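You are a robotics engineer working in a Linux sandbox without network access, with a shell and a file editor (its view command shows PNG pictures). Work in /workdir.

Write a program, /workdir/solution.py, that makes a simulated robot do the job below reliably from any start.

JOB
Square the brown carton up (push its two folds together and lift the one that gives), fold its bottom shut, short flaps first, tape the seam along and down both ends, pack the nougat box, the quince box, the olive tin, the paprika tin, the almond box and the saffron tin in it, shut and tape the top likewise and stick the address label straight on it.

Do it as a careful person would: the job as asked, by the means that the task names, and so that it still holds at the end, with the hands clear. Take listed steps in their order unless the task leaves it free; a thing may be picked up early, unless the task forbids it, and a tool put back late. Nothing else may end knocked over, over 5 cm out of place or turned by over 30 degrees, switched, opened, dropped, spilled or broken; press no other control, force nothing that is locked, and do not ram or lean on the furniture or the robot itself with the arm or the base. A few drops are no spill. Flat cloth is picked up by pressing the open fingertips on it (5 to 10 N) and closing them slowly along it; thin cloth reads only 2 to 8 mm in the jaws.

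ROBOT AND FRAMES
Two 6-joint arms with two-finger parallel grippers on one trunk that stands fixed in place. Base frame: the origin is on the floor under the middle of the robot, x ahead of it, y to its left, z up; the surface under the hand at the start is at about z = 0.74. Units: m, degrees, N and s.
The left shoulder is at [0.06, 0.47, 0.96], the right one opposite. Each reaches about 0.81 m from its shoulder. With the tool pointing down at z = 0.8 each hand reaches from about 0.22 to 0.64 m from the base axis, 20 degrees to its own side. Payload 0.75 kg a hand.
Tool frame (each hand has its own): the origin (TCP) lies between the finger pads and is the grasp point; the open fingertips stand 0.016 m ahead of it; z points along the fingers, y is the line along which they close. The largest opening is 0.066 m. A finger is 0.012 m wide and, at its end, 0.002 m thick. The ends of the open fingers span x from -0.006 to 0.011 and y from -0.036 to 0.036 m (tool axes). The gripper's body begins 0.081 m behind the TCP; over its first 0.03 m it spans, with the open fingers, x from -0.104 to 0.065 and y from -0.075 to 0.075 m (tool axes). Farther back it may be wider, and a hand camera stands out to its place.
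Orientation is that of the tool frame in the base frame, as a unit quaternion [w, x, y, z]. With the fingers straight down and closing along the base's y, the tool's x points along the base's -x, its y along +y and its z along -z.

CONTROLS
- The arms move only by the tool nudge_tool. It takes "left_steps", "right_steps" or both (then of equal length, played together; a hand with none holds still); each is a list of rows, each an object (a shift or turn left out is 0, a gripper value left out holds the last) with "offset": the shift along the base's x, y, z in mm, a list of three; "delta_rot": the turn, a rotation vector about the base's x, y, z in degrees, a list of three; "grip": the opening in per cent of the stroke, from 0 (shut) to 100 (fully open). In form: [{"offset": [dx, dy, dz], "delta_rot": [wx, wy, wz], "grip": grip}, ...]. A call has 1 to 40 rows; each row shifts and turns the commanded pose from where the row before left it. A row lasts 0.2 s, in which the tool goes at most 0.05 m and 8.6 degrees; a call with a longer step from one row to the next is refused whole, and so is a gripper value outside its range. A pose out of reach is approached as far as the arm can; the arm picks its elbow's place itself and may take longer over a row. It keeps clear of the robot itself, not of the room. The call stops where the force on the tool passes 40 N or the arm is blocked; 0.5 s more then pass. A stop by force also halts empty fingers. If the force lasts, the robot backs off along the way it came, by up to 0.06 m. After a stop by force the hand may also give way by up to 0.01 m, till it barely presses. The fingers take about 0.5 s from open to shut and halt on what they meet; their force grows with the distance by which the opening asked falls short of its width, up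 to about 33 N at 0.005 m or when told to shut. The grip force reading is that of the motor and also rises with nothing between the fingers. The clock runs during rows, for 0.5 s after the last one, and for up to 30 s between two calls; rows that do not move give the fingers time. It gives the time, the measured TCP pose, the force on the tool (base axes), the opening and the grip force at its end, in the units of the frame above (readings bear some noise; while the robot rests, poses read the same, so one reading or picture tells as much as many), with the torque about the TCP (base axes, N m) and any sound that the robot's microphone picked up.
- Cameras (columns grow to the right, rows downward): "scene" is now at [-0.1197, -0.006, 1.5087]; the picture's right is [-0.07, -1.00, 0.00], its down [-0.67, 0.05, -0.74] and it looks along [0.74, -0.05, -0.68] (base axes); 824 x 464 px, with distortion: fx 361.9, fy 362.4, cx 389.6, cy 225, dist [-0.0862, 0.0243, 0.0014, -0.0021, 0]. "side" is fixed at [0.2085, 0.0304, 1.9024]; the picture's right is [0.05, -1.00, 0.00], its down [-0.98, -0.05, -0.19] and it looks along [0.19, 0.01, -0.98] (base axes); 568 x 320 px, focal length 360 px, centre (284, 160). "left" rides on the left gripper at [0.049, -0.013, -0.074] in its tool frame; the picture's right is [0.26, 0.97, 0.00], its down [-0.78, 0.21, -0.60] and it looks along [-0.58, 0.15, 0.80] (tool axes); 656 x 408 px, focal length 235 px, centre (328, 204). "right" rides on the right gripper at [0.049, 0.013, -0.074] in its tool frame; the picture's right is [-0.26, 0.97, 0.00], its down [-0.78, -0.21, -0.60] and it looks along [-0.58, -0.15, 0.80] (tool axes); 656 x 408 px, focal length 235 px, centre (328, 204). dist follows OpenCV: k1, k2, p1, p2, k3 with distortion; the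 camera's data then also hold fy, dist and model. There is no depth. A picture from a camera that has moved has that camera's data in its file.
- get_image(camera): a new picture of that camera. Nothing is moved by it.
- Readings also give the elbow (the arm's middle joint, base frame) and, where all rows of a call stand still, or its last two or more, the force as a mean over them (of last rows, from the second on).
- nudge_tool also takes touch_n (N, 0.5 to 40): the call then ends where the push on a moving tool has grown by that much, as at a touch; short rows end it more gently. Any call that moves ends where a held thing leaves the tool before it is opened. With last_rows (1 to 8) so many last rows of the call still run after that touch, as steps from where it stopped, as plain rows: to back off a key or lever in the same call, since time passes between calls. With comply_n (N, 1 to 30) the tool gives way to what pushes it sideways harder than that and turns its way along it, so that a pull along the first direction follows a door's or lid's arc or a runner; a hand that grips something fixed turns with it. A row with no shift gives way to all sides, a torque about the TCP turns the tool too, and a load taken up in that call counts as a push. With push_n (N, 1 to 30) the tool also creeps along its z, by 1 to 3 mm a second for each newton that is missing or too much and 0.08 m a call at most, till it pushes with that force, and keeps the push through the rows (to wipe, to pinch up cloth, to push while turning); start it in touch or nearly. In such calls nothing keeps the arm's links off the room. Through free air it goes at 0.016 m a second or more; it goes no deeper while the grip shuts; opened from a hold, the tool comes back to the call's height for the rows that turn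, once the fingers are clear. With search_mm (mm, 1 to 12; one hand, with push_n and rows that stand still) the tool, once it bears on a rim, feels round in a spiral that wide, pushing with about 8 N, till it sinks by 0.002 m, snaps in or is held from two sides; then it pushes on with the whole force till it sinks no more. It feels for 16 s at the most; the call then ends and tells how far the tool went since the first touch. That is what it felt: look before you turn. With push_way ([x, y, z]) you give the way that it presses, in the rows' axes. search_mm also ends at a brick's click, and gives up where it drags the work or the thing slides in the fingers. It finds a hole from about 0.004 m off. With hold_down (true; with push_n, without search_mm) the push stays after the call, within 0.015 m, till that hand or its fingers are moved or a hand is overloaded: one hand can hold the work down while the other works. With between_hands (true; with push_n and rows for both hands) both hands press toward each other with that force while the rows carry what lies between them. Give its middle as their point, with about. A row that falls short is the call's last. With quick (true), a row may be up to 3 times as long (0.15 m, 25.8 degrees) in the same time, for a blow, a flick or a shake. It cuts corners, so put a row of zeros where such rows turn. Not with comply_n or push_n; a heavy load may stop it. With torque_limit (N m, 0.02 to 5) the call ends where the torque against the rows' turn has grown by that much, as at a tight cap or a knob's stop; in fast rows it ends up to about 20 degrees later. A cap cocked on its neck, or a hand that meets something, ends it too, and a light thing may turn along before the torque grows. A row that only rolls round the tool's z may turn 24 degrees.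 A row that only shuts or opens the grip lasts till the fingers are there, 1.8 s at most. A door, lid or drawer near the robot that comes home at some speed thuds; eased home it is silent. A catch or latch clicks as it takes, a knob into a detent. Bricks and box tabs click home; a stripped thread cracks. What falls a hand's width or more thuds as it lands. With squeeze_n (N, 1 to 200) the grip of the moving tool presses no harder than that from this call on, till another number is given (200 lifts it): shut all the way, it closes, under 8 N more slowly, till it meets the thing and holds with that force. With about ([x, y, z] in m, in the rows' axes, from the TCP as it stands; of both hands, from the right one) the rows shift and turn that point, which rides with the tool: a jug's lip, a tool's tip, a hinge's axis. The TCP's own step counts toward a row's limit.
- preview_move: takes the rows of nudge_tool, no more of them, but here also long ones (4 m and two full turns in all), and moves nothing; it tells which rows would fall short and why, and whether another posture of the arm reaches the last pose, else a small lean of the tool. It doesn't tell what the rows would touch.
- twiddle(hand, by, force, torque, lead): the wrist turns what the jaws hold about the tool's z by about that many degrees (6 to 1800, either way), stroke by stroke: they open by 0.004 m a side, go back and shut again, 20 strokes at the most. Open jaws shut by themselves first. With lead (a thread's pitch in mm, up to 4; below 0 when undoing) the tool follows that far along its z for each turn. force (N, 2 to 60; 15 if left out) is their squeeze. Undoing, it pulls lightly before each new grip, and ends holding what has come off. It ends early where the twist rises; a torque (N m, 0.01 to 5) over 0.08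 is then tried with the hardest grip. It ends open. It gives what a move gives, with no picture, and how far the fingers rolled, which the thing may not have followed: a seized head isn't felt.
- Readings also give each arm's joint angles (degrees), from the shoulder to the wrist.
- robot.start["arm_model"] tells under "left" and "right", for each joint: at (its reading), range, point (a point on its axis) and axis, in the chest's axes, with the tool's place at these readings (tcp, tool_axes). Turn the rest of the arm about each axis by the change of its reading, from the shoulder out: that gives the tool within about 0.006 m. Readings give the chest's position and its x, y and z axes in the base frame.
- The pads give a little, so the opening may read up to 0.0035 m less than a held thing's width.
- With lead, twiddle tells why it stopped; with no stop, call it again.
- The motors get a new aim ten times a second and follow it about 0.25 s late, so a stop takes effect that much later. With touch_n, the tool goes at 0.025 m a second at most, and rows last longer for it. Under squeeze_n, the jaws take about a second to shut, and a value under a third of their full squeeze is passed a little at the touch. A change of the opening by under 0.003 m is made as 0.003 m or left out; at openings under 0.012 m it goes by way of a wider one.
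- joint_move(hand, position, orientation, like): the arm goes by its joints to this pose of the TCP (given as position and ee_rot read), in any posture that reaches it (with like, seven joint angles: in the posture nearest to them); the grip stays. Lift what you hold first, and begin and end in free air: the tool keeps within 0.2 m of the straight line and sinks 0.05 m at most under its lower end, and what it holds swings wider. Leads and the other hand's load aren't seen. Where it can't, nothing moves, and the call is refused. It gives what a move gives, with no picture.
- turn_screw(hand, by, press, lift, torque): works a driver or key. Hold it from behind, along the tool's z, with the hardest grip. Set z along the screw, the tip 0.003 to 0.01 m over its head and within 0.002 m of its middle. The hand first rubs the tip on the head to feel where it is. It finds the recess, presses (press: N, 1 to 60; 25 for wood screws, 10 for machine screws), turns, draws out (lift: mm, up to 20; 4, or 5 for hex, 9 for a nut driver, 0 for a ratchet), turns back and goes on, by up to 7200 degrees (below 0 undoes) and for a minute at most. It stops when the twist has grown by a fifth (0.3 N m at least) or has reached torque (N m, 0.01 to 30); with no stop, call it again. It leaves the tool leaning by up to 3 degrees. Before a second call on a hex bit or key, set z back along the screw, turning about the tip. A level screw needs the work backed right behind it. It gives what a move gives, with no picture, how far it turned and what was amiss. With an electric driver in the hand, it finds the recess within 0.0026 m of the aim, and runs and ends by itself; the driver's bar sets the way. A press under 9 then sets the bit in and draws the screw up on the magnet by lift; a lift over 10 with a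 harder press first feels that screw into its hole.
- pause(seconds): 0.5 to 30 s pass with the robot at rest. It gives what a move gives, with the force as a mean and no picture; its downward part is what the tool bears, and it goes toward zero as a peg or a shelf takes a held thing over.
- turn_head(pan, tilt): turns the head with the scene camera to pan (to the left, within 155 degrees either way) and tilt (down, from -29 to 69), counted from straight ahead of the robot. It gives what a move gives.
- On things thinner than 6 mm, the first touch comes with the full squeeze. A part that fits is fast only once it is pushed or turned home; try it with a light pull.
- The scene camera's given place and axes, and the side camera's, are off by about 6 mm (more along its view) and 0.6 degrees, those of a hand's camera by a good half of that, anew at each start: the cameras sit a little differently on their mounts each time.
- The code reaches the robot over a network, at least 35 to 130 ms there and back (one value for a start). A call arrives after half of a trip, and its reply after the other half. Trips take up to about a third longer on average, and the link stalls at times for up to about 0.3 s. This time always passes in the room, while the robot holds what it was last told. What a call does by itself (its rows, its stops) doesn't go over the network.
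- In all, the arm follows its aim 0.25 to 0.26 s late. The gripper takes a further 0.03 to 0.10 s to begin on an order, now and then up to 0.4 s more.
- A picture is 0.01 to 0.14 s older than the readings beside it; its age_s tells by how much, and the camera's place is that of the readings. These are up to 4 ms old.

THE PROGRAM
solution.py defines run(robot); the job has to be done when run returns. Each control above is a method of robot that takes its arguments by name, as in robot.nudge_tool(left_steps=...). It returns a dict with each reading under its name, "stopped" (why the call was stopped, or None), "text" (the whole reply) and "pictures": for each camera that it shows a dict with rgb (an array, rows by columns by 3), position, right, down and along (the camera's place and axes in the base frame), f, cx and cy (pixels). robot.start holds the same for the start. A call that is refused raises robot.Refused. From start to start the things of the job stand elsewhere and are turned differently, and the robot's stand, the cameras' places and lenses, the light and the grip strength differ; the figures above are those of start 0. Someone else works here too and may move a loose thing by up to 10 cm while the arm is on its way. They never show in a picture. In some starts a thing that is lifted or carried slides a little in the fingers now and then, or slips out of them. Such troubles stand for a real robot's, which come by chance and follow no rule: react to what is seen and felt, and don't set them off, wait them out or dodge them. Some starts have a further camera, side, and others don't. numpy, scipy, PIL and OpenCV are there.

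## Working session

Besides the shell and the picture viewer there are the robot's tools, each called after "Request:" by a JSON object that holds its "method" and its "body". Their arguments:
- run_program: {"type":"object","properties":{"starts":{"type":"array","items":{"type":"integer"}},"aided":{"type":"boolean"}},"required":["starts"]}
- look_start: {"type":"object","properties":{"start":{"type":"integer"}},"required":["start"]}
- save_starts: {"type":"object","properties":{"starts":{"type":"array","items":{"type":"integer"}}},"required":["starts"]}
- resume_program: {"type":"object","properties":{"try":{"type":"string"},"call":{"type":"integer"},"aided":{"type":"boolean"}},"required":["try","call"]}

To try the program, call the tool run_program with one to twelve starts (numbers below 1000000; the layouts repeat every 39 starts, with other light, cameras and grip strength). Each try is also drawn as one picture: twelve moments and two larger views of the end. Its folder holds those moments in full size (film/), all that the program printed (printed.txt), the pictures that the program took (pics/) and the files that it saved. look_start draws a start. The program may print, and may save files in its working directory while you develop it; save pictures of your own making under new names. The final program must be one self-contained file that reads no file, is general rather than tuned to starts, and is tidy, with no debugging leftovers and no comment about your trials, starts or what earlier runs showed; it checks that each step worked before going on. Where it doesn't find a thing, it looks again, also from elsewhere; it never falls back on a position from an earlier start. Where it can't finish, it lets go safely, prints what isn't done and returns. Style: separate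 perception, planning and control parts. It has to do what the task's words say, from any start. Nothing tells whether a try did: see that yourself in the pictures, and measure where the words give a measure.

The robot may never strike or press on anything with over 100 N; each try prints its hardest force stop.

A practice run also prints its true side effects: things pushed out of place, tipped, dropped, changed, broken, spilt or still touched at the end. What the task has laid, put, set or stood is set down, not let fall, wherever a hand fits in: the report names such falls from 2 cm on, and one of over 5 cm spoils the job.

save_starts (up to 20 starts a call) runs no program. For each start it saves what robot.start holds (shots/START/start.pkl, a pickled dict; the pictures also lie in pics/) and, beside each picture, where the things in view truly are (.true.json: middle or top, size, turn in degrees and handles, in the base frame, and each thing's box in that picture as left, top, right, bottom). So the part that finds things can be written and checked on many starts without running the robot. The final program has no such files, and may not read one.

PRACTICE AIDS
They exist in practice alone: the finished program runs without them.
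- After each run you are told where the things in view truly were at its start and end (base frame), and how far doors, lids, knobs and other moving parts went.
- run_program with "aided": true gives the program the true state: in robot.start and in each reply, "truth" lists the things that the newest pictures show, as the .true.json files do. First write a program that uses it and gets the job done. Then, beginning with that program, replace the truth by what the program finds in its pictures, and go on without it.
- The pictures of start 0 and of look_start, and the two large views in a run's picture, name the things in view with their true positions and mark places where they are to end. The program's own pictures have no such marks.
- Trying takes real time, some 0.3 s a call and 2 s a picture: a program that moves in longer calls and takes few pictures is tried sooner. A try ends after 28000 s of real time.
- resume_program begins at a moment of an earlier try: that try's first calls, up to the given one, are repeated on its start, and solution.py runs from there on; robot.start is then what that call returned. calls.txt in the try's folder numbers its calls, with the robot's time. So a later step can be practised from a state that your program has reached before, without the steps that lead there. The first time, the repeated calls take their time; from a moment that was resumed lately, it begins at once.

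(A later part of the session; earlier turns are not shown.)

Request:
{"method": "run_program", "body": {"starts": [508,509,510,511,512,513,514,515,516,517,518,519], "aided": false}}

```text
start 508: the program ran to its end; ended at 1080 s after 540 calls; force stops 0; side effects: none; picture: runs/140_start508/film.png
truly, at the start (base frame, m): nougat box middle [0.57, 0.378, 0.762], turned -73.0 degrees; brown carton inside top [0.434, 0.067, 0.813], turned -118.0 degrees; quince box middle [0.478, 0.404, 0.767], turned -73.0 degrees; olive tin middle [0.509, 0.305, 0.765], turned -73.0 degrees; paprika tin middle [0.399, 0.39, 0.77], turned -73.0 degrees; almond box middle [0.432, 0.281, 0.768], turned -73.0 degrees; saffron tin middle [0.354, 0.317, 0.762], turned -73.0 degrees; address label middle [0.423, -0.495, 0.815], turned -110.0 degrees; goods board middle [0.474, 0.349, 0.745], turned -73.0 degrees; brown carton back bottom flap middle [0.332, -0.037, 0.751], turned to 0.0 degrees (shut 90.0, open 0.0); brown carton back wall middle [0.406, -0.076, 0.751], turned to 178.0 degrees (shut 90.0, open 0.0); brown carton front bottom flap middle [0.397, 0.086, 0.742], turned to 0.0 degrees (shut 90.0, open 0.0); brown carton left bottom flap middle [0.417, 0.116, 0.748], turned to 0.0 degrees (shut 90.0, open 0.0); brown carton left wall middle [0.488, 0.078, 0.748], turned to 2.0 degrees (shut 90.0, open 0.0); brown carton back top flap middle [0.48, -0.116, 0.751], turned to 0.0 degrees (shut 90.0, open 0.0); brown carton front top flap middle [0.545, 0.008, 0.742], turned to 0.0 degrees (shut 90.0, open 0.0)
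truly, at the end (base frame, m): brown carton middle [0.332, 0.018, 0.79], turned 29.0 degrees; nougat box middle [0.422, -0.019, 0.759], turned -61.0 degrees; brown carton inside top [0.367, -0.045, 0.748], turned 29.0 degrees; quince box middle [0.383, -0.071, 0.76], turned -61.0 degrees; olive tin middle [0.303, -0.046, 0.762], turned 120.0 degrees; paprika tin middle [0.346, -0.011, 0.763], turned -61.0 degrees; almond box middle [0.381, -0.07, 0.795], turned 118.0 degrees; saffron tin middle [0.346, -0.007, 0.795], turned -62.0 degrees; address label middle [0.385, -0.074, 0.84], turned -61.0 degrees; label feeder middle [0.458, -0.508, 0.777], turned -110.0 degrees; goods board middle [0.474, 0.349, 0.745], turned -73.0 degrees; green tape gun middle [0.457, -0.3, 0.769], turned 2.0 degrees
truly, parts that move: brown carton back bottom flap turns from 90 (shut) to 0 (open) degrees: 0 at the start, -10.2 to 90.6 on the way, 90 at the end; brown carton back wall turns from 90 (shut) to 0 (open) degrees: 178 at the start, 45 to 178 on the way, 90 at the end; brown carton front bottom flap turns from 90 (shut) to 0 (open) degrees: 0 at the start, -1.8 to 90.6 on the way, 90 at the end; brown carton left bottom flap turns from 90 (shut) to 0 (open) degrees: 0 at the start, 0 to 140.2 on the way, 89.7 at the end; brown carton left wall turns from 90 (shut) to 0 (open) degrees: 2 at the start, 2 to 135 on the way, 90 at the end; brown carton back top flap turns from 90 (shut) to 0 (open) degrees: 0 at the start, -126.5 to 90.9 on the way, 90.8 at the end; brown carton front top flap turns from 90 (shut) to 0 (open) degrees: 0 at the start, -123.5 to 90.9 on the way, 90.8 at the end; brown carton left top flap turns from 90 (shut) to 0 (open) degrees: 0 at the start,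 0 to 139.4 on the way, 96 at the end

start 509: the program ran to its end; ended at 1355 s after 660 calls; force stops 0; side effects: none; picture: runs/140_start509/film.png
truly, at the start (base frame, m): brown carton middle [0.413, 0.015, 0.742], turned -89.0 degrees; nougat box middle [0.337, 0.191, 0.762], turned 178.0 degrees; brown carton inside top [0.371, 0.014, 0.814], turned -89.0 degrees; quince box middle [0.393, 0.269, 0.767], turned 178.0 degrees; olive tin middle [0.289, 0.273, 0.765], turned 178.0 degrees; paprika tin middle [0.406, 0.348, 0.77], turned 178.0 degrees; almond box middle [0.292, 0.353, 0.768], turned 178.0 degrees; saffron tin middle [0.352, 0.415, 0.762], turned 178.0 degrees; address label middle [0.346, -0.504, 0.815], turned -83.0 degrees; goods board middle [0.341, 0.291, 0.745], turned 178.0 degrees; brown carton left bottom flap middle [0.333, 0.048, 0.748], turned to 0.0 degrees (shut 90.0, open 0.0); brown carton left wall middle [0.412, 0.05, 0.748], turned to 2.0 degrees (shut 90.0, open 0.0); brown carton back bottom flap middle [0.332, -0.127, 0.751], turned to 0.0 degrees (shut 90.0, open 0.0); brown carton front bottom flap middle [0.329, 0.013, 0.742], turned to -0.0 degrees (shut 90.0, open 0.0); brown carton left top flap middle [0.492, 0.052, 0.748], turned to 0.0 degrees (shut 90.0, open 0.0); brown carton back wall middle [0.416, -0.125, 0.751], turned to 178.0 degrees (shut 90.0, open 0.0)
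truly, at the end (base frame, m): brown carton middle [0.341, 0.017, 0.79], turned 29.0 degrees; nougat box middle [0.431, -0.024, 0.759], turned -61.0 degrees; quince box middle [0.392, -0.076, 0.76], turned 119.0 degrees; olive tin middle [0.318, -0.051, 0.762], turned -61.0 degrees; paprika tin middle [0.358, -0.008, 0.763], turned -62.0 degrees; almond box middle [0.393, -0.072, 0.795], turned -61.0 degrees; saffron tin middle [0.36, -0.014, 0.795], turned 117.0 degrees; address label middle [0.395, -0.075, 0.84], turned -63.0 degrees; label feeder middle [0.383, -0.499, 0.777], turned -83.0 degrees; green tape gun middle [0.369, -0.286, 0.769], turned -13.0 degrees; goods board middle [0.341, 0.291, 0.745], turned 178.0 degrees
truly, parts that move: brown carton left bottom flap turns from 90 (shut) to 0 (open) degrees: 0 at the start, 0 to 142.7 on the way, 89.7 at the end; brown carton left wall turns from 90 (shut) to 0 (open) degrees: 2 at the start, 2 to 135 on the way, 89.8 at the end; brown carton back bottom flap turns from 90 (shut) to 0 (open) degrees: 0 at the start, -9.6 to 90.8 on the way, 90 at the end; brown carton front bottom flap turns from 90 (shut) to 0 (open) degrees: -0 at the start, -1.5 to 90.8 on the way, 90 at the end; brown carton left top flap turns from 90 (shut) to 0 (open) degrees: 0 at the start, 0 to 139.6 on the way, 93.6 at the end; brown carton back wall turns from 90 (shut) to 0 (open) degrees: 178 at the start, 45 to 178 on the way, 90.2 at the end; brown carton back top flap turns from 90 (shut) to 0 (open) degrees: 0 at the start, -126 to 90.7 on the way, 90.6 at the end; brown carton front top flap turns from 90 (shut) to 0 (open) degrees: -0 at the start, -123 to 90.7 on the way, 90.6 at the end

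start 510: the program ran to its end; ended at 1074 s after 552 calls; force stops 0; side effects: none; picture: runs/140_start510/film.png
truly, at the start (base frame, m): brown carton middle [0.348, -0.019, 0.742], turned -118.0 degrees; nougat box middle [0.568, 0.365, 0.762], turned -76.0 degrees; brown carton inside top [0.311, 0.001, 0.813], turned -118.0 degrees; quince box middle [0.478, 0.396, 0.767], turned -76.0 degrees; olive tin middle [0.503, 0.295, 0.765], turned -76.0 degrees; paprika tin middle [0.398, 0.386, 0.77], turned -76.0 degrees; almond box middle [0.425, 0.276, 0.768], turned -76.0 degrees; saffron tin middle [0.35, 0.316, 0.762], turned -76.0 degrees; address label middle [0.33, -0.521, 0.815], turned -75.0 degrees; brown carton left wall middle [0.364, 0.012, 0.748], turned to 2.0 degrees (shut 90.0, open 0.0); brown carton left top flap middle [0.435, -0.026, 0.748], turned to 0.0 degrees (shut 90.0, open 0.0); brown carton front top flap middle [0.421, -0.059, 0.742], turned to 0.0 degrees (shut 90.0, open 0.0); brown carton back wall middle [0.281, -0.142, 0.751], turned to 178.0 degrees (shut 90.0, open 0.0); brown carton left bottom flap middle [0.294, 0.05, 0.748], turned to 0.0 degrees (shut 90.0, open 0.0); brown carton front bottom flap middle [0.274, 0.021, 0.742], turned to 0.0 degrees (shut 90.0, open 0.0); brown carton back top flap middle [0.355, -0.182, 0.751], turned to 0.0 degrees (shut 90.0, open 0.0)
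truly, at the end (base frame, m): brown carton middle [0.327, 0.019, 0.79], turned 29.0 degrees; nougat box middle [0.415, -0.02, 0.759], turned -63.0 degrees; brown carton inside top [0.361, -0.044, 0.748], turned 29.0 degrees; quince box middle [0.378, -0.069, 0.76], turned -61.0 degrees; olive tin middle [0.299, -0.055, 0.762], turned -61.0 degrees; paprika tin middle [0.344, -0.006, 0.763], turned 119.0 degrees; almond box middle [0.379, -0.07, 0.795], turned -62.0 degrees; saffron tin middle [0.342, -0.005, 0.795], turned 116.0 degrees; address label middle [0.378, -0.075, 0.84], turned -62.0 degrees; label feeder middle [0.367, -0.51, 0.777], turned -75.0 degrees; green tape gun middle [0.377, -0.318, 0.769], turned 11.0 degrees; goods board middle [0.471, 0.341, 0.745], turned -76.0 degrees
truly, parts that move: brown carton left wall turns from 90 (shut) to 0 (open) degrees: 2 at the start, 2 to 135 on the way, 89.5 at the end; brown carton left top flap turns from 90 (shut) to 0 (open) degrees: 0 at the start, 0 to 139.4 on the way, 92.3 at the end; brown carton front top flap turns from 90 (shut) to 0 (open) degrees: 0 at the start, -121.8 to 90.6 on the way, 90.5 at the end; brown carton back wall turns from 90 (shut) to 0 (open) degrees: 178 at the start, 45 to 178 on the way, 90.5 at the end; brown carton left bottom flap turns from 90 (shut) to 0 (open) degrees: 0 at the start, 0 to 138.2 on the way, 89.7 at the end; brown carton front bottom flap turns from 90 (shut) to 0 (open) degrees: 0 at the start, -2.5 to 90.5 on the way, 90 at the end; brown carton back top flap turns from 90 (shut) to 0 (open) degrees: 0 at the start, -126.4 to 90.6 on the way, 90.5 at the end; brown carton back bottom flap turns from 90 (shut) to 0 (open) degrees: 0 at the start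, -10.4 to 90.5 on the way, 90 at the end

start 511: the program ran to its end; ended at 980 s after 490 calls; force stops 0; side effects: none; picture: runs/140_start511/film.png
truly, at the start (base frame, m): brown carton middle [0.457, -0.043, 0.742], turned -86.0 degrees; nougat box middle [0.488, 0.174, 0.762], turned -157.0 degrees; brown carton inside top [0.415, -0.046, 0.813], turned -86.0 degrees; quince box middle [0.505, 0.268, 0.767], turned -157.0 degrees; olive tin middle [0.409, 0.227, 0.765], turned -157.0 degrees; paprika tin middle [0.484, 0.345, 0.77], turned -157.0 degrees; almond box middle [0.379, 0.301, 0.768], turned -157.0 degrees; saffron tin middle [0.406, 0.382, 0.762], turned -157.0 degrees; address label middle [0.416, -0.535, 0.815], turned -108.0 degrees; brown carton left bottom flap middle [0.374, -0.013, 0.748], turned to 0.0 degrees (shut 90.0, open 0.0); brown carton front bottom flap middle [0.373, -0.049, 0.742], turned to 0.0 degrees (shut 90.0, open 0.0); goods board middle [0.45, 0.266, 0.745], turned -157.0 degrees; brown carton back bottom flap middle [0.382, -0.188, 0.751], turned to 0.0 degrees (shut 90.0, open 0.0); brown carton left wall middle [0.454, -0.008, 0.748], turned to 2.0 degrees (shut 90.0, open 0.0); brown carton back wall middle [0.466, -0.183, 0.751], turned to 178.0 degrees (shut 90.0, open 0.0); brown carton left top flap middle [0.534, -0.003, 0.748], turned to 0.0 degrees (shut 90.0, open 0.0)
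truly, at the end (base frame, m): brown carton middle [0.329, 0.02, 0.79], turned 29.0 degrees; nougat box middle [0.419, -0.023, 0.759], turned -63.0 degrees; brown carton inside top [0.364, -0.043, 0.748], turned 29.0 degrees; quince box middle [0.377, -0.071, 0.76], turned 117.0 degrees; olive tin middle [0.304, -0.05, 0.762], turned -61.0 degrees; paprika tin middle [0.343, -0.007, 0.763], turned -62.0 degrees; almond box middle [0.377, -0.07, 0.795], turned -61.0 degrees; saffron tin middle [0.341, -0.01, 0.795], turned 118.0 degrees; address label middle [0.381, -0.074, 0.84], turned -65.0 degrees; label feeder middle [0.453, -0.546, 0.777], turned -108.0 degrees; green tape gun middle [0.453, -0.353, 0.769], turned -7.0 degrees; goods board middle [0.45, 0.266, 0.745], turned -157.0 degrees
truly, parts that move: brown carton left bottom flap turns from 90 (shut) to 0 (open) degrees: 0 at the start, 0 to 144.5 on the way, 89.7 at the end; brown carton front bottom flap turns from 90 (shut) to 0 (open) degrees: 0 at the start, -1.6 to 90.8 on the way, 90.1 at the end; brown carton back bottom flap turns from 90 (shut) to 0 (open) degrees: 0 at the start, -10.1 to 90.8 on the way, 90 at the end; brown carton left wall turns from 90 (shut) to 0 (open) degrees: 2 at the start, 2 to 135 on the way, 89.8 at the end; brown carton back wall turns from 90 (shut) to 0 (open) degrees: 178 at the start, 45 to 178 on the way, 90.2 at the end; brown carton left top flap turns from 90 (shut) to 0 (open) degrees: 0 at the start, 0 to 139 on the way, 93.5 at the end; brown carton front top flap turns from 90 (shut) to 0 (open) degrees: 0 at the start, -121 to 90.7 on the way, 90.6 at the end; brown carton back top flap turns from 90 (shut) to 0 (open) degrees: 0 at the start, -124.9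 to 90.7 on the way, 90.6 at the end

start 512: the program ran to its end; ended at 1069 s after 543 calls; force stops 0; side effects: none; picture: runs/140_start512/film.png
truly, at the start (base frame, m): brown carton middle [0.439, 0.016, 0.742], turned -106.0 degrees; nougat box middle [0.361, 0.262, 0.762], turned 131.0 degrees; brown carton inside top [0.399, 0.028, 0.813], turned -106.0 degrees; quince box middle [0.455, 0.276, 0.767], turned 131.0 degrees; olive tin middle [0.387, 0.354, 0.765], turned 131.0 degrees; paprika tin middle [0.522, 0.321, 0.77], turned 131.0 degrees; almond box middle [0.447, 0.407, 0.768], turned 131.0 degrees; saffron tin middle [0.533, 0.406, 0.762], turned 131.0 degrees; address label middle [0.38, -0.476, 0.815], turned -87.0 degrees; goods board middle [0.436, 0.328, 0.745], turned 131.0 degrees; brown carton left bottom flap middle [0.372, 0.072, 0.748], turned to 0.0 degrees (shut 90.0, open 0.0); brown carton back bottom flap middle [0.32, -0.095, 0.751], turned to 0.0 degrees (shut 90.0, open 0.0); brown carton left wall middle [0.449, 0.05, 0.748], turned to 2.0 degrees (shut 90.0, open 0.0); brown carton front bottom flap middle [0.359, 0.039, 0.742], turned to 0.0 degrees (shut 90.0, open 0.0); brown carton back wall middle [0.401, -0.118, 0.751], turned to 178.0 degrees (shut 90.0, open 0.0); brown carton left top flap middle [0.526, 0.028, 0.748], turned to 0.0 degrees (shut 90.0, open 0.0)
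truly, at the end (base frame, m): brown carton middle [0.332, 0.017, 0.79], turned 30.0 degrees; nougat box middle [0.424, -0.021, 0.759], turned 118.0 degrees; brown carton inside top [0.368, -0.045, 0.748], turned 30.0 degrees; quince box middle [0.384, -0.07, 0.76], turned 121.0 degrees; olive tin middle [0.307, -0.054, 0.762], turned 123.0 degrees; paprika tin middle [0.347, -0.006, 0.763], turned 120.0 degrees; almond box middle [0.384, -0.069, 0.795], turned -60.0 degrees; saffron tin middle [0.349, -0.006, 0.795], turned -59.0 degrees; address label middle [0.381, -0.075, 0.84], turned -57.0 degrees; label feeder middle [0.418, -0.474, 0.777], turned -87.0 degrees; green tape gun middle [0.416, -0.305, 0.769], turned -3.0 degrees; goods board middle [0.436, 0.328, 0.745], turned 131.0 degrees
truly, parts that move: brown carton left bottom flap turns from 90 (shut) to 0 (open) degrees: 0 at the start, 0 to 140.6 on the way, 89.7 at the end; brown carton back bottom flap turns from 90 (shut) to 0 (open) degrees: 0 at the start, -9.1 to 90.6 on the way, 90 at the end; brown carton left wall turns from 90 (shut) to 0 (open) degrees: 2 at the start, 2 to 135 on the way, 89.6 at the end; brown carton front bottom flap turns from 90 (shut) to 0 (open) degrees: 0 at the start, -1.9 to 90.6 on the way, 90 at the end; brown carton back wall turns from 90 (shut) to 0 (open) degrees: 178 at the start, 45 to 178 on the way, 90.4 at the end; brown carton left top flap turns from 90 (shut) to 0 (open) degrees: 0 at the start, 0 to 139 on the way, 94.1 at the end; brown carton back top flap turns from 90 (shut) to 0 (open) degrees: 0 at the start, -126.8 to 90.7 on the way, 90.6 at the end; brown carton front top flap turns from 90 (shut) to 0 (open) degrees: 0 at the start, -122.6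 to 90.8 on the way, 90.6 at the end

start 513: the program ran to its end; ended at 1087 s after 555 calls; force stops 0; side effects: none; picture: runs/140_start513/film.png
truly, at the start (base frame, m): nougat box middle [0.557, 0.317, 0.762], turned -77.0 degrees; brown carton inside top [0.411, 0.003, 0.813], turned -123.0 degrees; quince box middle [0.468, 0.35, 0.767], turned -77.0 degrees; olive tin middle [0.491, 0.249, 0.765], turned -77.0 degrees; paprika tin middle [0.388, 0.343, 0.77], turned -77.0 degrees; almond box middle [0.413, 0.231, 0.768], turned -77.0 degrees; saffron tin middle [0.338, 0.273, 0.762], turned -77.0 degrees; address label middle [0.464, -0.512, 0.815], turned -72.0 degrees; brown carton back bottom flap middle [0.3, -0.092, 0.751], turned to 0.0 degrees (shut 90.0, open 0.0); brown carton back wall middle [0.37, -0.138, 0.751], turned to 178.0 degrees (shut 90.0, open 0.0); brown carton front bottom flap middle [0.376, 0.025, 0.742], turned to 0.0 degrees (shut 90.0, open 0.0); brown carton left bottom flap middle [0.399, 0.053, 0.748], turned to 0.0 degrees (shut 90.0, open 0.0); brown carton left wall middle [0.466, 0.009, 0.748], turned to 2.0 degrees (shut 90.0, open 0.0); brown carton back top flap middle [0.441, -0.183, 0.751], turned to 0.0 degrees (shut 90.0, open 0.0); brown carton front top flap middle [0.517, -0.066, 0.742], turned to 0.0 degrees (shut 90.0, open 0.0); brown carton left top flap middle [0.533, -0.034, 0.748], turned to 0.0 degrees (shut 90.0, open 0.0)
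truly, at the end (base frame, m): brown carton middle [0.328, 0.018, 0.79], turned 29.0 degrees; nougat box middle [0.419, -0.016, 0.759], turned 119.0 degrees; quince box middle [0.381, -0.069, 0.76], turned -60.0 degrees; olive tin middle [0.303, -0.051, 0.762], turned 119.0 degrees; paprika tin middle [0.345, -0.01, 0.763], turned -62.0 degrees; almond box middle [0.38, -0.07, 0.795], turned -61.0 degrees; saffron tin middle [0.347, -0.007, 0.795], turned -63.0 degrees; address label middle [0.386, -0.079, 0.84], turned -62.0 degrees; label feeder middle [0.5, -0.5, 0.777], turned -72.0 degrees; green tape gun middle [0.502, -0.336, 0.769], turned 0.0 degrees; goods board middle [0.46, 0.295, 0.745], turned -77.0 degrees
truly, parts that move: brown carton back bottom flap turns from 90 (shut) to 0 (open) degrees: 0 at the start, -10 to 90.7 on the way, 90 at the end; brown carton back wall turns from 90 (shut) to 0 (open) degrees: 178 at the start, 45 to 178 on the way, 90.2 at the end; brown carton front bottom flap turns from 90 (shut) to 0 (open) degrees: 0 at the start, -1.5 to 90.7 on the way, 90 at the end; brown carton left bottom flap turns from 90 (shut) to 0 (open) degrees: 0 at the start, 0 to 139.9 on the way, 89.7 at the end; brown carton left wall turns from 90 (shut) to 0 (open) degrees: 2 at the start, 2 to 135 on the way, 89.8 at the end; brown carton back top flap turns from 90 (shut) to 0 (open) degrees: 0 at the start, -120.4 to 90.7 on the way, 90.6 at the end; brown carton front top flap turns from 90 (shut) to 0 (open) degrees: 0 at the start, -126.7 to 90.7 on the way, 90.6 at the end; brown carton left top flap turns from 90 (shut) to 0 (open) degrees: 0 at the start, 0 to 139.4 on the way, 93.7 at the end

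start 514: the program ran to its end; ended at 1309 s after 647 calls; force stops 0; side effects: none; picture: runs/140_start514/film.png
truly, at the start (base frame, m): brown carton middle [0.456, 0.045, 0.742], turned -87.0 degrees; nougat box middle [0.668, 0.298, 0.762], turned -96.0 degrees; brown carton inside top [0.414, 0.042, 0.813], turned -87.0 degrees; quince box middle [0.594, 0.359, 0.767], turned -96.0 degrees; olive tin middle [0.583, 0.256, 0.765], turned -96.0 degrees; paprika tin middle [0.516, 0.378, 0.77], turned -96.0 degrees; almond box middle [0.503, 0.265, 0.768], turned -96.0 degrees; saffron tin middle [0.446, 0.328, 0.762], turned -96.0 degrees; address label middle [0.48, -0.471, 0.815], turned -98.0 degrees; goods board middle [0.569, 0.31, 0.745], turned -96.0 degrees; brown carton back bottom flap middle [0.38, -0.1, 0.751], turned to 0.0 degrees (shut 90.0, open 0.0); brown carton left wall middle [0.454, 0.08, 0.748], turned to 2.0 degrees (shut 90.0, open 0.0); brown carton left bottom flap middle [0.374, 0.075, 0.748], turned to 0.0 degrees (shut 90.0, open 0.0); brown carton front bottom flap middle [0.372, 0.04, 0.742], turned to 0.0 degrees (shut 90.0, open 0.0); brown carton left top flap middle [0.534, 0.084, 0.748], turned to 0.0 degrees (shut 90.0, open 0.0); brown carton back wall middle [0.464, -0.095, 0.751], turned to 178.0 degrees (shut 90.0, open 0.0)
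truly, at the end (base frame, m): brown carton middle [0.333, 0.016, 0.79], turned 29.0 degrees; nougat box middle [0.429, -0.021, 0.759], turned -67.0 degrees; brown carton inside top [0.368, -0.046, 0.748], turned 29.0 degrees; quince box middle [0.382, -0.072, 0.761], turned 119.0 degrees; olive tin middle [0.307, -0.056, 0.762], turned -62.0 degrees; paprika tin middle [0.348, -0.012, 0.764], turned -63.0 degrees; almond box middle [0.381, -0.073, 0.796], turned 118.0 degrees; saffron tin middle [0.347, -0.008, 0.796], turned -61.0 degrees; address label middle [0.387, -0.075, 0.841], turned -61.0 degrees; label feeder middle [0.518, -0.476, 0.777], turned -98.0 degrees; green tape gun middle [0.47, -0.304, 0.769], turned 6.0 degrees; goods board middle [0.569, 0.31, 0.745], turned -96.0 degrees
truly, parts that move: brown carton back bottom flap turns from 90 (shut) to 0 (open) degrees: 0 at the start, -9.9 to 91 on the way, 90 at the end; brown carton left wall turns from 90 (shut) to 0 (open) degrees: 2 at the start, 2 to 135 on the way, 89.5 at the end; brown carton left bottom flap turns from 90 (shut) to 0 (open) degrees: 0 at the start, 0 to 138.3 on the way, 89.7 at the end; brown carton front bottom flap turns from 90 (shut) to 0 (open) degrees: 0 at the start, -2.7 to 90.9 on the way, 90.1 at the end; brown carton left top flap turns from 90 (shut) to 0 (open) degrees: 0 at the start, 0 to 139.5 on the way, 91.5 at the end; brown carton back wall turns from 90 (shut) to 0 (open) degrees: 178 at the start, 45 to 178 on the way, 90.5 at the end; brown carton back top flap turns from 90 (shut) to 0 (open) degrees: 0 at the start, -125.2 to 90.6 on the way, 90.5 at the end; brown carton front top flap turns from 90 (shut) to 0 (open) degrees: 0 at the start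, -123.9 to 90.5 on the way, 90.4 at the end

start 515: the program ran to its end; ended at 1056 s after 531 calls; force stops 0; side effects: none; picture: runs/140_start515/film.png
truly, at the start (base frame, m): brown carton middle [0.377, 0.039, 0.742], turned -9.0 degrees; nougat box middle [0.295, 0.324, 0.762], turned 95.0 degrees; brown carton inside top [0.371, -0.003, 0.813], turned -9.0 degrees; quince box middle [0.379, 0.28, 0.767], turned 95.0 degrees; olive tin middle [0.369, 0.383, 0.765], turned 95.0 degrees; paprika tin middle [0.46, 0.277, 0.77], turned 95.0 degrees; almond box middle [0.449, 0.391, 0.768], turned 95.0 degrees; saffron tin middle [0.518, 0.34, 0.762], turned 95.0 degrees; address label middle [0.476, -0.562, 0.815], turned -81.0 degrees; brown carton left bottom flap middle [0.33, -0.035, 0.748], turned to 0.0 degrees (shut 90.0, open 0.0); brown carton front bottom flap middle [0.364, -0.044, 0.742], turned to 0.0 degrees (shut 90.0, open 0.0); brown carton left wall middle [0.343, 0.044, 0.748], turned to 2.0 degrees (shut 90.0, open 0.0); brown carton back bottom flap middle [0.503, -0.066, 0.751], turned to 0.0 degrees (shut 90.0, open 0.0); brown carton left top flap middle [0.355, 0.123, 0.748], turned to 0.0 degrees (shut 90.0, open 0.0); brown carton back wall middle [0.516, 0.017, 0.751], turned to 178.0 degrees (shut 90.0, open 0.0); brown carton front top flap middle [0.39, 0.122, 0.742], turned to 0.0 degrees (shut 90.0, open 0.0)
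truly, at the end (base frame, m): brown carton middle [0.331, 0.02, 0.79], turned 29.0 degrees; nougat box middle [0.421, -0.019, 0.759], turned 119.0 degrees; brown carton inside top [0.366, -0.042, 0.748], turned 29.0 degrees; quince box middle [0.386, -0.07, 0.76], turned 120.0 degrees; olive tin middle [0.306, -0.052, 0.762], turned 113.0 degrees; paprika tin middle [0.35, -0.006, 0.763], turned 118.0 degrees; almond box middle [0.384, -0.069, 0.795], turned 119.0 degrees; saffron tin middle [0.348, -0.007, 0.795], turned 116.0 degrees; address label middle [0.388, -0.074, 0.84], turned -61.0 degrees; goods board middle [0.394, 0.333, 0.745], turned 95.0 degrees; label feeder middle [0.513, -0.556, 0.777], turned -81.0 degrees; green tape gun middle [0.525, -0.385, 0.769], turned 2.0 degrees
truly, parts that move: brown carton left bottom flap turns from 90 (shut) to 0 (open) degrees: 0 at the start, 0 to 138 on the way, 89.7 at the end; brown carton front bottom flap turns from 90 (shut) to 0 (open) degrees: 0 at the start, -2.6 to 90.5 on the way, 90 at the end; brown carton left wall turns from 90 (shut) to 0 (open) degrees: 2 at the start, 2 to 135 on the way, 89.8 at the end; brown carton back bottom flap turns from 90 (shut) to 0 (open) degrees: 0 at the start, -9.2 to 90.5 on the way, 90 at the end; brown carton left top flap turns from 90 (shut) to 0 (open) degrees: 0 at the start, 0 to 137.7 on the way, 93.1 at the end; brown carton back wall turns from 90 (shut) to 0 (open) degrees: 178 at the start, 45 to 178 on the way, 90.2 at the end; brown carton front top flap turns from 90 (shut) to 0 (open) degrees: 0 at the start, -122.9 to 90.7 on the way, 90.6 at the end; brown carton back top flap turns from 90 (shut) to 0 (open) degrees: 0 at the start, -123.3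 to 90.7 on the way, 90.6 at the end

start 516: the program ran to its end; ended at 1139 s after 586 calls; force stops 0; side effects: none; picture: runs/140_start516/film.png
truly, at the start (base frame, m): brown carton middle [0.437, 0.085, 0.742], turned -92.0 degrees; nougat box middle [0.601, 0.29, 0.762], turned -180.0 degrees; brown carton inside top [0.395, 0.087, 0.813], turned -92.0 degrees; quince box middle [0.652, 0.37, 0.767], turned -180.0 degrees; olive tin middle [0.548, 0.369, 0.765], turned -180.0 degrees; paprika tin middle [0.662, 0.45, 0.77], turned -180.0 degrees; almond box middle [0.548, 0.449, 0.768], turned -180.0 degrees; saffron tin middle [0.604, 0.514, 0.762], turned -180.0 degrees; address label middle [0.417, -0.437, 0.815], turned -74.0 degrees; brown carton back bottom flap middle [0.348, -0.052, 0.751], turned to 0.0 degrees (shut 90.0, open 0.0); brown carton back wall middle [0.432, -0.055, 0.751], turned to 178.0 degrees (shut 90.0, open 0.0); brown carton front bottom flap middle [0.353, 0.088, 0.742], turned to 0.0 degrees (shut 90.0, open 0.0); brown carton left bottom flap middle [0.358, 0.123, 0.748], turned to 0.0 degrees (shut 90.0, open 0.0); brown carton left wall middle [0.438, 0.12, 0.748], turned to 2.0 degrees (shut 90.0, open 0.0); brown carton back top flap middle [0.515, -0.058, 0.751], turned to 0.0 degrees (shut 90.0, open 0.0); goods board middle [0.6, 0.39, 0.745], turned -180.0 degrees
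truly, at the end (base frame, m): brown carton middle [0.335, 0.019, 0.79], turned 29.0 degrees; nougat box middle [0.424, -0.022, 0.759], turned 119.0 degrees; brown carton inside top [0.37, -0.043, 0.748], turned 29.0 degrees; quince box middle [0.385, -0.075, 0.76], turned 120.0 degrees; olive tin middle [0.309, -0.052, 0.762], turned -60.0 degrees; paprika tin middle [0.353, -0.007, 0.763], turned 120.0 degrees; almond box middle [0.387, -0.072, 0.795], turned 119.0 degrees; saffron tin middle [0.352, -0.008, 0.795], turned 120.0 degrees; address label middle [0.39, -0.079, 0.84], turned -68.0 degrees; label feeder middle [0.454, -0.426, 0.777], turned -74.0 degrees; green tape gun middle [0.506, -0.257, 0.769], turned -4.0 degrees; goods board middle [0.6, 0.39, 0.745], turned -180.0 degrees
truly, parts that move: brown carton back bottom flap turns from 90 (shut) to 0 (open) degrees: 0 at the start, -10.1 to 90.7 on the way, 90 at the end; brown carton back wall turns from 90 (shut) to 0 (open) degrees: 178 at the start, 45 to 178 on the way, 90.4 at the end; brown carton front bottom flap turns from 90 (shut) to 0 (open) degrees: 0 at the start, -2.3 to 90.7 on the way, 90 at the end; brown carton left bottom flap turns from 90 (shut) to 0 (open) degrees: 0 at the start, 0 to 142.2 on the way, 89.7 at the end; brown carton left wall turns from 90 (shut) to 0 (open) degrees: 2 at the start, 2 to 135 on the way, 89.6 at the end; brown carton back top flap turns from 90 (shut) to 0 (open) degrees: 0 at the start, -121.1 to 90.8 on the way, 90.6 at the end; brown carton front top flap turns from 90 (shut) to 0 (open) degrees: 0 at the start, -128.6 to 90.8 on the way, 90.6 at the end; brown carton left top flap turns from 90 (shut) to 0 (open) degrees: 0 at the start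, 0 to 139.5 on the way, 94.2 at the end

start 517: the program ran to its end; ended at 1445 s after 735 calls; force stops 0; side effects: none; picture: runs/140_start517/film.png
truly, at the start (base frame, m): nougat box middle [0.507, 0.21, 0.762], turned -171.0 degrees; brown carton inside top [0.434, 0.011, 0.813], turned -95.0 degrees; quince box middle [0.546, 0.298, 0.767], turned -171.0 degrees; olive tin middle [0.443, 0.281, 0.765], turned -171.0 degrees; paprika tin middle [0.542, 0.378, 0.77], turned -171.0 degrees; almond box middle [0.43, 0.36, 0.768], turned -171.0 degrees; saffron tin middle [0.476, 0.432, 0.762], turned -171.0 degrees; address label middle [0.488, -0.485, 0.815], turned -115.0 degrees; brown carton front bottom flap middle [0.392, 0.014, 0.742], turned to 0.0 degrees (shut 90.0, open 0.0); brown carton back bottom flap middle [0.38, -0.125, 0.751], turned to 0.0 degrees (shut 90.0, open 0.0); brown carton left bottom flap middle [0.399, 0.049, 0.748], turned to 0.0 degrees (shut 90.0, open 0.0); brown carton back wall middle [0.463, -0.132, 0.751], turned to 178.0 degrees (shut 90.0, open 0.0); brown carton left wall middle [0.479, 0.042, 0.748], turned to 2.0 degrees (shut 90.0, open 0.0); goods board middle [0.491, 0.309, 0.745], turned -171.0 degrees; brown carton front top flap middle [0.559, -0.001, 0.742], turned to 0.0 degrees (shut 90.0, open 0.0); brown carton left top flap middle [0.559, 0.035, 0.748], turned to 0.0 degrees (shut 90.0, open 0.0)
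truly, at the end (base frame, m): brown carton middle [0.335, 0.015, 0.79], turned 29.0 degrees; nougat box middle [0.423, -0.024, 0.759], turned 118.0 degrees; brown carton inside top [0.369, -0.048, 0.748], turned 29.0 degrees; quince box middle [0.386, -0.069, 0.76], turned -63.0 degrees; olive tin middle [0.31, -0.059, 0.762], turned 118.0 degrees; paprika tin middle [0.351, -0.009, 0.763], turned -61.0 degrees; almond box middle [0.387, -0.077, 0.795], turned 118.0 degrees; saffron tin middle [0.352, -0.012, 0.795], turned 118.0 degrees; address label middle [0.389, -0.079, 0.84], turned -61.0 degrees; label feeder middle [0.522, -0.501, 0.777], turned -115.0 degrees; green tape gun middle [0.449, -0.305, 0.769], turned 2.0 degrees; goods board middle [0.491, 0.309, 0.745], turned -170.0 degrees
truly, parts that move: brown carton front bottom flap turns from 90 (shut) to 0 (open) degrees: 0 at the start, -1.5 to 90.7 on the way, 90 at the end; brown carton back bottom flap turns from 90 (shut) to 0 (open) degrees: 0 at the start, -10.2 to 90.7 on the way, 90 at the end; brown carton left bottom flap turns from 90 (shut) to 0 (open) degrees: 0 at the start, 0 to 140.7 on the way, 89.7 at the end; brown carton back wall turns from 90 (shut) to 0 (open) degrees: 178 at the start, 45 to 178 on the way, 90 at the end; brown carton left wall turns from 90 (shut) to 0 (open) degrees: 2 at the start, 2 to 135 on the way, 90 at the end; brown carton front top flap turns from 90 (shut) to 0 (open) degrees: 0 at the start, -122.9 to 90.7 on the way, 90.6 at the end; brown carton left top flap turns from 90 (shut) to 0 (open) degrees: 0 at the start, 0 to 139.4 on the way, 93.2 at the end; brown carton back top flap turns from 90 (shut) to 0 (open) degrees: 0 at the start, -125.6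 to 90.7 on the way, 90.6 at the end

start 518: the program ran to its end; ended at 1220 s after 601 calls; force stops 0; side effects: none; picture: runs/140_start518/film.png
truly, at the start (base frame, m): brown carton middle [0.439, 0.079, 0.742], turned -80.0 degrees; nougat box middle [0.552, 0.312, 0.762], turned -96.0 degrees; brown carton inside top [0.398, 0.071, 0.813], turned -80.0 degrees; quince box middle [0.479, 0.373, 0.767], turned -96.0 degrees; olive tin middle [0.467, 0.269, 0.765], turned -96.0 degrees; paprika tin middle [0.4, 0.392, 0.77], turned -96.0 degrees; almond box middle [0.388, 0.278, 0.768], turned -96.0 degrees; saffron tin middle [0.33, 0.342, 0.762], turned -96.0 degrees; address label middle [0.473, -0.434, 0.815], turned -95.0 degrees; brown carton back bottom flap middle [0.382, -0.074, 0.751], turned to 0.0 degrees (shut 90.0, open 0.0); brown carton front bottom flap middle [0.357, 0.064, 0.742], turned to 0.0 degrees (shut 90.0, open 0.0); brown carton left bottom flap middle [0.354, 0.099, 0.748], turned to 0.0 degrees (shut 90.0, open 0.0); brown carton back wall middle [0.464, -0.059, 0.751], turned to 178.0 degrees (shut 90.0, open 0.0); brown carton left wall middle [0.433, 0.113, 0.748], turned to 2.0 degrees (shut 90.0, open 0.0); brown carton back top flap middle [0.547, -0.044, 0.751], turned to 0.0 degrees (shut 90.0, open 0.0); brown carton front top flap middle [0.522, 0.094, 0.742], turned to 0.0 degrees (shut 90.0, open 0.0)
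truly, at the end (base frame, m): brown carton middle [0.335, 0.019, 0.79], turned 29.0 degrees; nougat box middle [0.422, -0.022, 0.759], turned 117.0 degrees; quince box middle [0.384, -0.073, 0.76], turned -61.0 degrees; olive tin middle [0.308, -0.053, 0.762], turned 115.0 degrees; paprika tin middle [0.351, -0.006, 0.763], turned 121.0 degrees; almond box middle [0.385, -0.074, 0.795], turned -61.0 degrees; saffron tin middle [0.35, -0.01, 0.795], turned -61.0 degrees; address label middle [0.387, -0.074, 0.84], turned -62.0 degrees; label feeder middle [0.511, -0.438, 0.777], turned -95.0 degrees; goods board middle [0.453, 0.323, 0.745], turned -96.0 degrees; green tape gun middle [0.456, -0.255, 0.769], turned -2.0 degrees
truly, parts that move: brown carton back bottom flap turns from 90 (shut) to 0 (open) degrees: 0 at the start, -9.7 to 90.7 on the way, 90 at the end; brown carton front bottom flap turns from 90 (shut) to 0 (open) degrees: 0 at the start, -1.5 to 90.6 on the way, 90 at the end; brown carton left bottom flap turns from 90 (shut) to 0 (open) degrees: 0 at the start, 0 to 140.7 on the way, 89.7 at the end; brown carton back wall turns from 90 (shut) to 0 (open) degrees: 178 at the start, 45 to 178 on the way, 90.6 at the end; brown carton left wall turns from 90 (shut) to 0 (open) degrees: 2 at the start, 2 to 135 on the way, 89.4 at the end; brown carton back top flap turns from 90 (shut) to 0 (open) degrees: 0 at the start, -129.5 to 90.9 on the way, 90.7 at the end; brown carton front top flap turns from 90 (shut) to 0 (open) degrees: 0 at the start, -120.1 to 90.8 on the way, 90.7 at the end; brown carton left top flap turns from 90 (shut) to 0 (open) degrees: 0 at the start, 0 to 139 on the way, 94.9 at the end

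start 519: the program ran to its end; ended at 1187 s after 611 calls; force stops 0; side effects: none; picture: runs/140_start519/film.png
truly, at the start (base frame, m): brown carton middle [0.462, 0.034, 0.742], turned -123.0 degrees; nougat box middle [0.47, 0.331, 0.762], turned 88.0 degrees; brown carton inside top [0.427, 0.057, 0.813], turned -123.0 degrees; quince box middle [0.548, 0.276, 0.767], turned 88.0 degrees; olive tin middle [0.552, 0.38, 0.765], turned 88.0 degrees; paprika tin middle [0.628, 0.262, 0.77], turned 88.0 degrees; almond box middle [0.632, 0.376, 0.768], turned 88.0 degrees; saffron tin middle [0.694, 0.317, 0.762], turned 88.0 degrees; address label middle [0.45, -0.517, 0.815], turned -68.0 degrees; goods board middle [0.57, 0.327, 0.745], turned 88.0 degrees; brown carton back bottom flap middle [0.315, -0.037, 0.751], turned to 0.0 degrees (shut 90.0, open 0.0); brown carton back wall middle [0.386, -0.083, 0.751], turned to 178.0 degrees (shut 90.0, open 0.0); brown carton front bottom flap middle [0.392, 0.08, 0.742], turned to 0.0 degrees (shut 90.0, open 0.0); brown carton left bottom flap middle [0.414, 0.107, 0.748], turned to 0.0 degrees (shut 90.0, open 0.0); brown carton back top flap middle [0.456, -0.129, 0.751], turned to 0.0 degrees (shut 90.0, open 0.0); brown carton left wall middle [0.481, 0.064, 0.748], turned to 2.0 degrees (shut 90.0, open 0.0)
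truly, at the end (base frame, m): brown carton middle [0.336, 0.016, 0.79], turned 29.0 degrees; nougat box middle [0.424, -0.019, 0.759], turned 118.0 degrees; quince box middle [0.384, -0.072, 0.76], turned 118.0 degrees; olive tin middle [0.31, -0.054, 0.762], turned 117.0 degrees; paprika tin middle [0.351, -0.014, 0.763], turned 119.0 degrees; almond box middle [0.387, -0.069, 0.795], turned 121.0 degrees; saffron tin middle [0.35, -0.01, 0.795], turned 117.0 degrees; address label middle [0.389, -0.072, 0.84], turned -61.0 degrees; label feeder middle [0.485, -0.503, 0.777], turned -68.0 degrees; green tape gun middle [0.444, -0.313, 0.769], turned 6.0 degrees; goods board middle [0.57, 0.327, 0.745], turned 88.0 degrees
truly, parts that move: brown carton back bottom flap turns from 90 (shut) to 0 (open) degrees: 0 at the start, -8.4 to 90.6 on the way, 90 at the end; brown carton back wall turns from 90 (shut) to 0 (open) degrees: 178 at the start, 45 to 178 on the way, 90.5 at the end; brown carton front bottom flap turns from 90 (shut) to 0 (open) degrees: 0 at the start, -1.5 to 90.5 on the way, 90 at the end; brown carton left bottom flap turns from 90 (shut) to 0 (open) degrees: 0 at the start, 0 to 138.4 on the way, 89.7 at the end; brown carton back top flap turns from 90 (shut) to 0 (open) degrees: 0 at the start, -125.3 to 90.8 on the way, 90.7 at the end; brown carton left wall turns from 90 (shut) to 0 (open) degrees: 2 at the start, 2 to 135 on the way, 89.5 at the end; brown carton front top flap turns from 90 (shut) to 0 (open) degrees: 0 at the start, -124.2 to 90.7 on the way, 90.6 at the end; brown carton left top flap turns from 90 (shut) to 0 (open) degrees: 0 at the start, 0 to 139.1 on the way, 94.5 at the end
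```

```bash
cd /workdir && md5sum solution.py && ls runs | tail -15 && cat tmp/e3.py tmp/e4.py tmp/l1.py
```

```text
d5d4afb60097c75a028331e5ceeb5545  solution.py
139_start505
139_start506
139_start507
140_start508
140_start509
140_start510
140_start511
140_start512
140_start513
140_start514
140_start515
140_start516
140_start517
140_start518
140_start519
from vz import *
import os
def crop(w,P,size):
    uv=w.project(np.array(P)); c=(uv.min(0)+uv.max(0))/2; r=(uv.max(0)-uv.min(0))/2+4; s=np.array(size); r=s/2*max(2*r/s)
    return draw(w,[],box=np.r_[c-r,c+r],size=size)
ims=[];names=[]
for d in sorted(glob.glob('/workdir/runs/%s*'%sys.argv[1])):
    F=sorted(glob.glob(d+'/pics/*.png'),key=lambda f:int(f.split('/')[-1].split('_')[0])); k=0
    for i in range(24,len(F)):
        if F[i].endswith('left.png') and F[i-1].endswith('right.png'):
            c=max((find_carton(Carton(.365,-.045,30,90,st,[90]*4),View('scene',load(F[i-2])),.06) for st in (ON_FLAPS,UPRIGHT)),key=lambda r:r[1])[0]
            for f,sg in ((F[i-1],-1),(F[i],1)):
                w=View('x',load(f)); ims.append(crop(w,[c.top+c.u*sg*a+c.w*b-Z*z for a,z in((.109,.07),(.04,0)) for b in(-.06,.06)],(190,170)))
                names.append(d[-3:]+(' bot' if c.stance==ON_FLAPS else ' top')+(' far' if sg>0 else ' near'))
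montage(ims,8,names=names)
from vz import *
def crop(w,P,size):
    uv=w.project(np.array(P)); c=(uv.min(0)+uv.max(0))/2; r=(uv.max(0)-uv.min(0))/2+4; s=np.array(size); r=s/2*max(2*r/s)
    return draw(w,[],box=np.r_[c-r,c+r],size=size)
def bright(im): 
    a=np.asarray(im); b=(255*(a/255.)**.7).astype('uint8'); return b if isinstance(im,np.ndarray) else type(im)._new(im,__import__('PIL.Image').Image.fromarray(b).im)
ims=[];names=[]
for d in sorted(glob.glob('/workdir/runs/%s*'%sys.argv[1])):
    F=sorted(glob.glob(d+'/pics/*.png'),key=lambda f:int(f.split('/')[-1].split('_')[0])); B=None
    for i in range(24,len(F)):
        if F[i].endswith('left.png') and F[i-1].endswith('right.png'):
            w=View('scene',load(F[i-2]))
            c=max((find_carton(Carton(.365,-.045,30,90,st,[90]*4),w,.06) for st in (ON_FLAPS,UPRIGHT)),key=lambda r:r[1])[0]
            if c.stance==ON_FLAPS: B=w,c
    w=View('scene',load([f for f in F if f.endswith('scene.png')][-1])); c=find_carton(Carton(.365,0,30,90,UPRIGHT,[90]*4),w,.13)[0]
    for (w,c),n in ((B,' bottom'),((w,c),' end')):
        ims.append(bright(crop(w,[c.top+c.u*a+c.w*b-Z*z for a in(-.11,.11) for b in(-.075,.075) for z in (0,.1)],(250,250)))); names.append(d[-3:]+n)
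montage(ims,6,names=names)
from vz import *
ims=[];names=[]
for d in sorted(glob.glob('runs/%s_*'%sys.argv[1])):
    F=sorted(glob.glob(d+'/pics/*_scene.png'),key=lambda f:int(f.split('/')[-1].split('_')[0]))
    for f,c in zip(F[-3:],((0.36,-0.43,1.0),(0.38,-0.07,0.92),(0.37,-0.05,0.84))):
        v=View('scene',load(f)); u=v.project(vec(*c)); r=62
        ims.append(draw(v,[],box=(u[0]-r,u[1]-r,u[0]+r,u[1]+r),size=(260,260))); names.append(d[-3:])
montage(ims,6,names=names)
```

```bash
cd /workdir && export PYTHONPATH=dev:tmp:$PYTHONPATH OMP_NUM_THREADS=1 && time python3 tmp/e4.py 140 && cp tmp/a.png tmp/a4.png && python3 tmp/l1.py 140 && cp tmp/a.png tmp/al.png
```

```text
real	0m9.571s
user	0m8.943s
sys	0m0.461s
```

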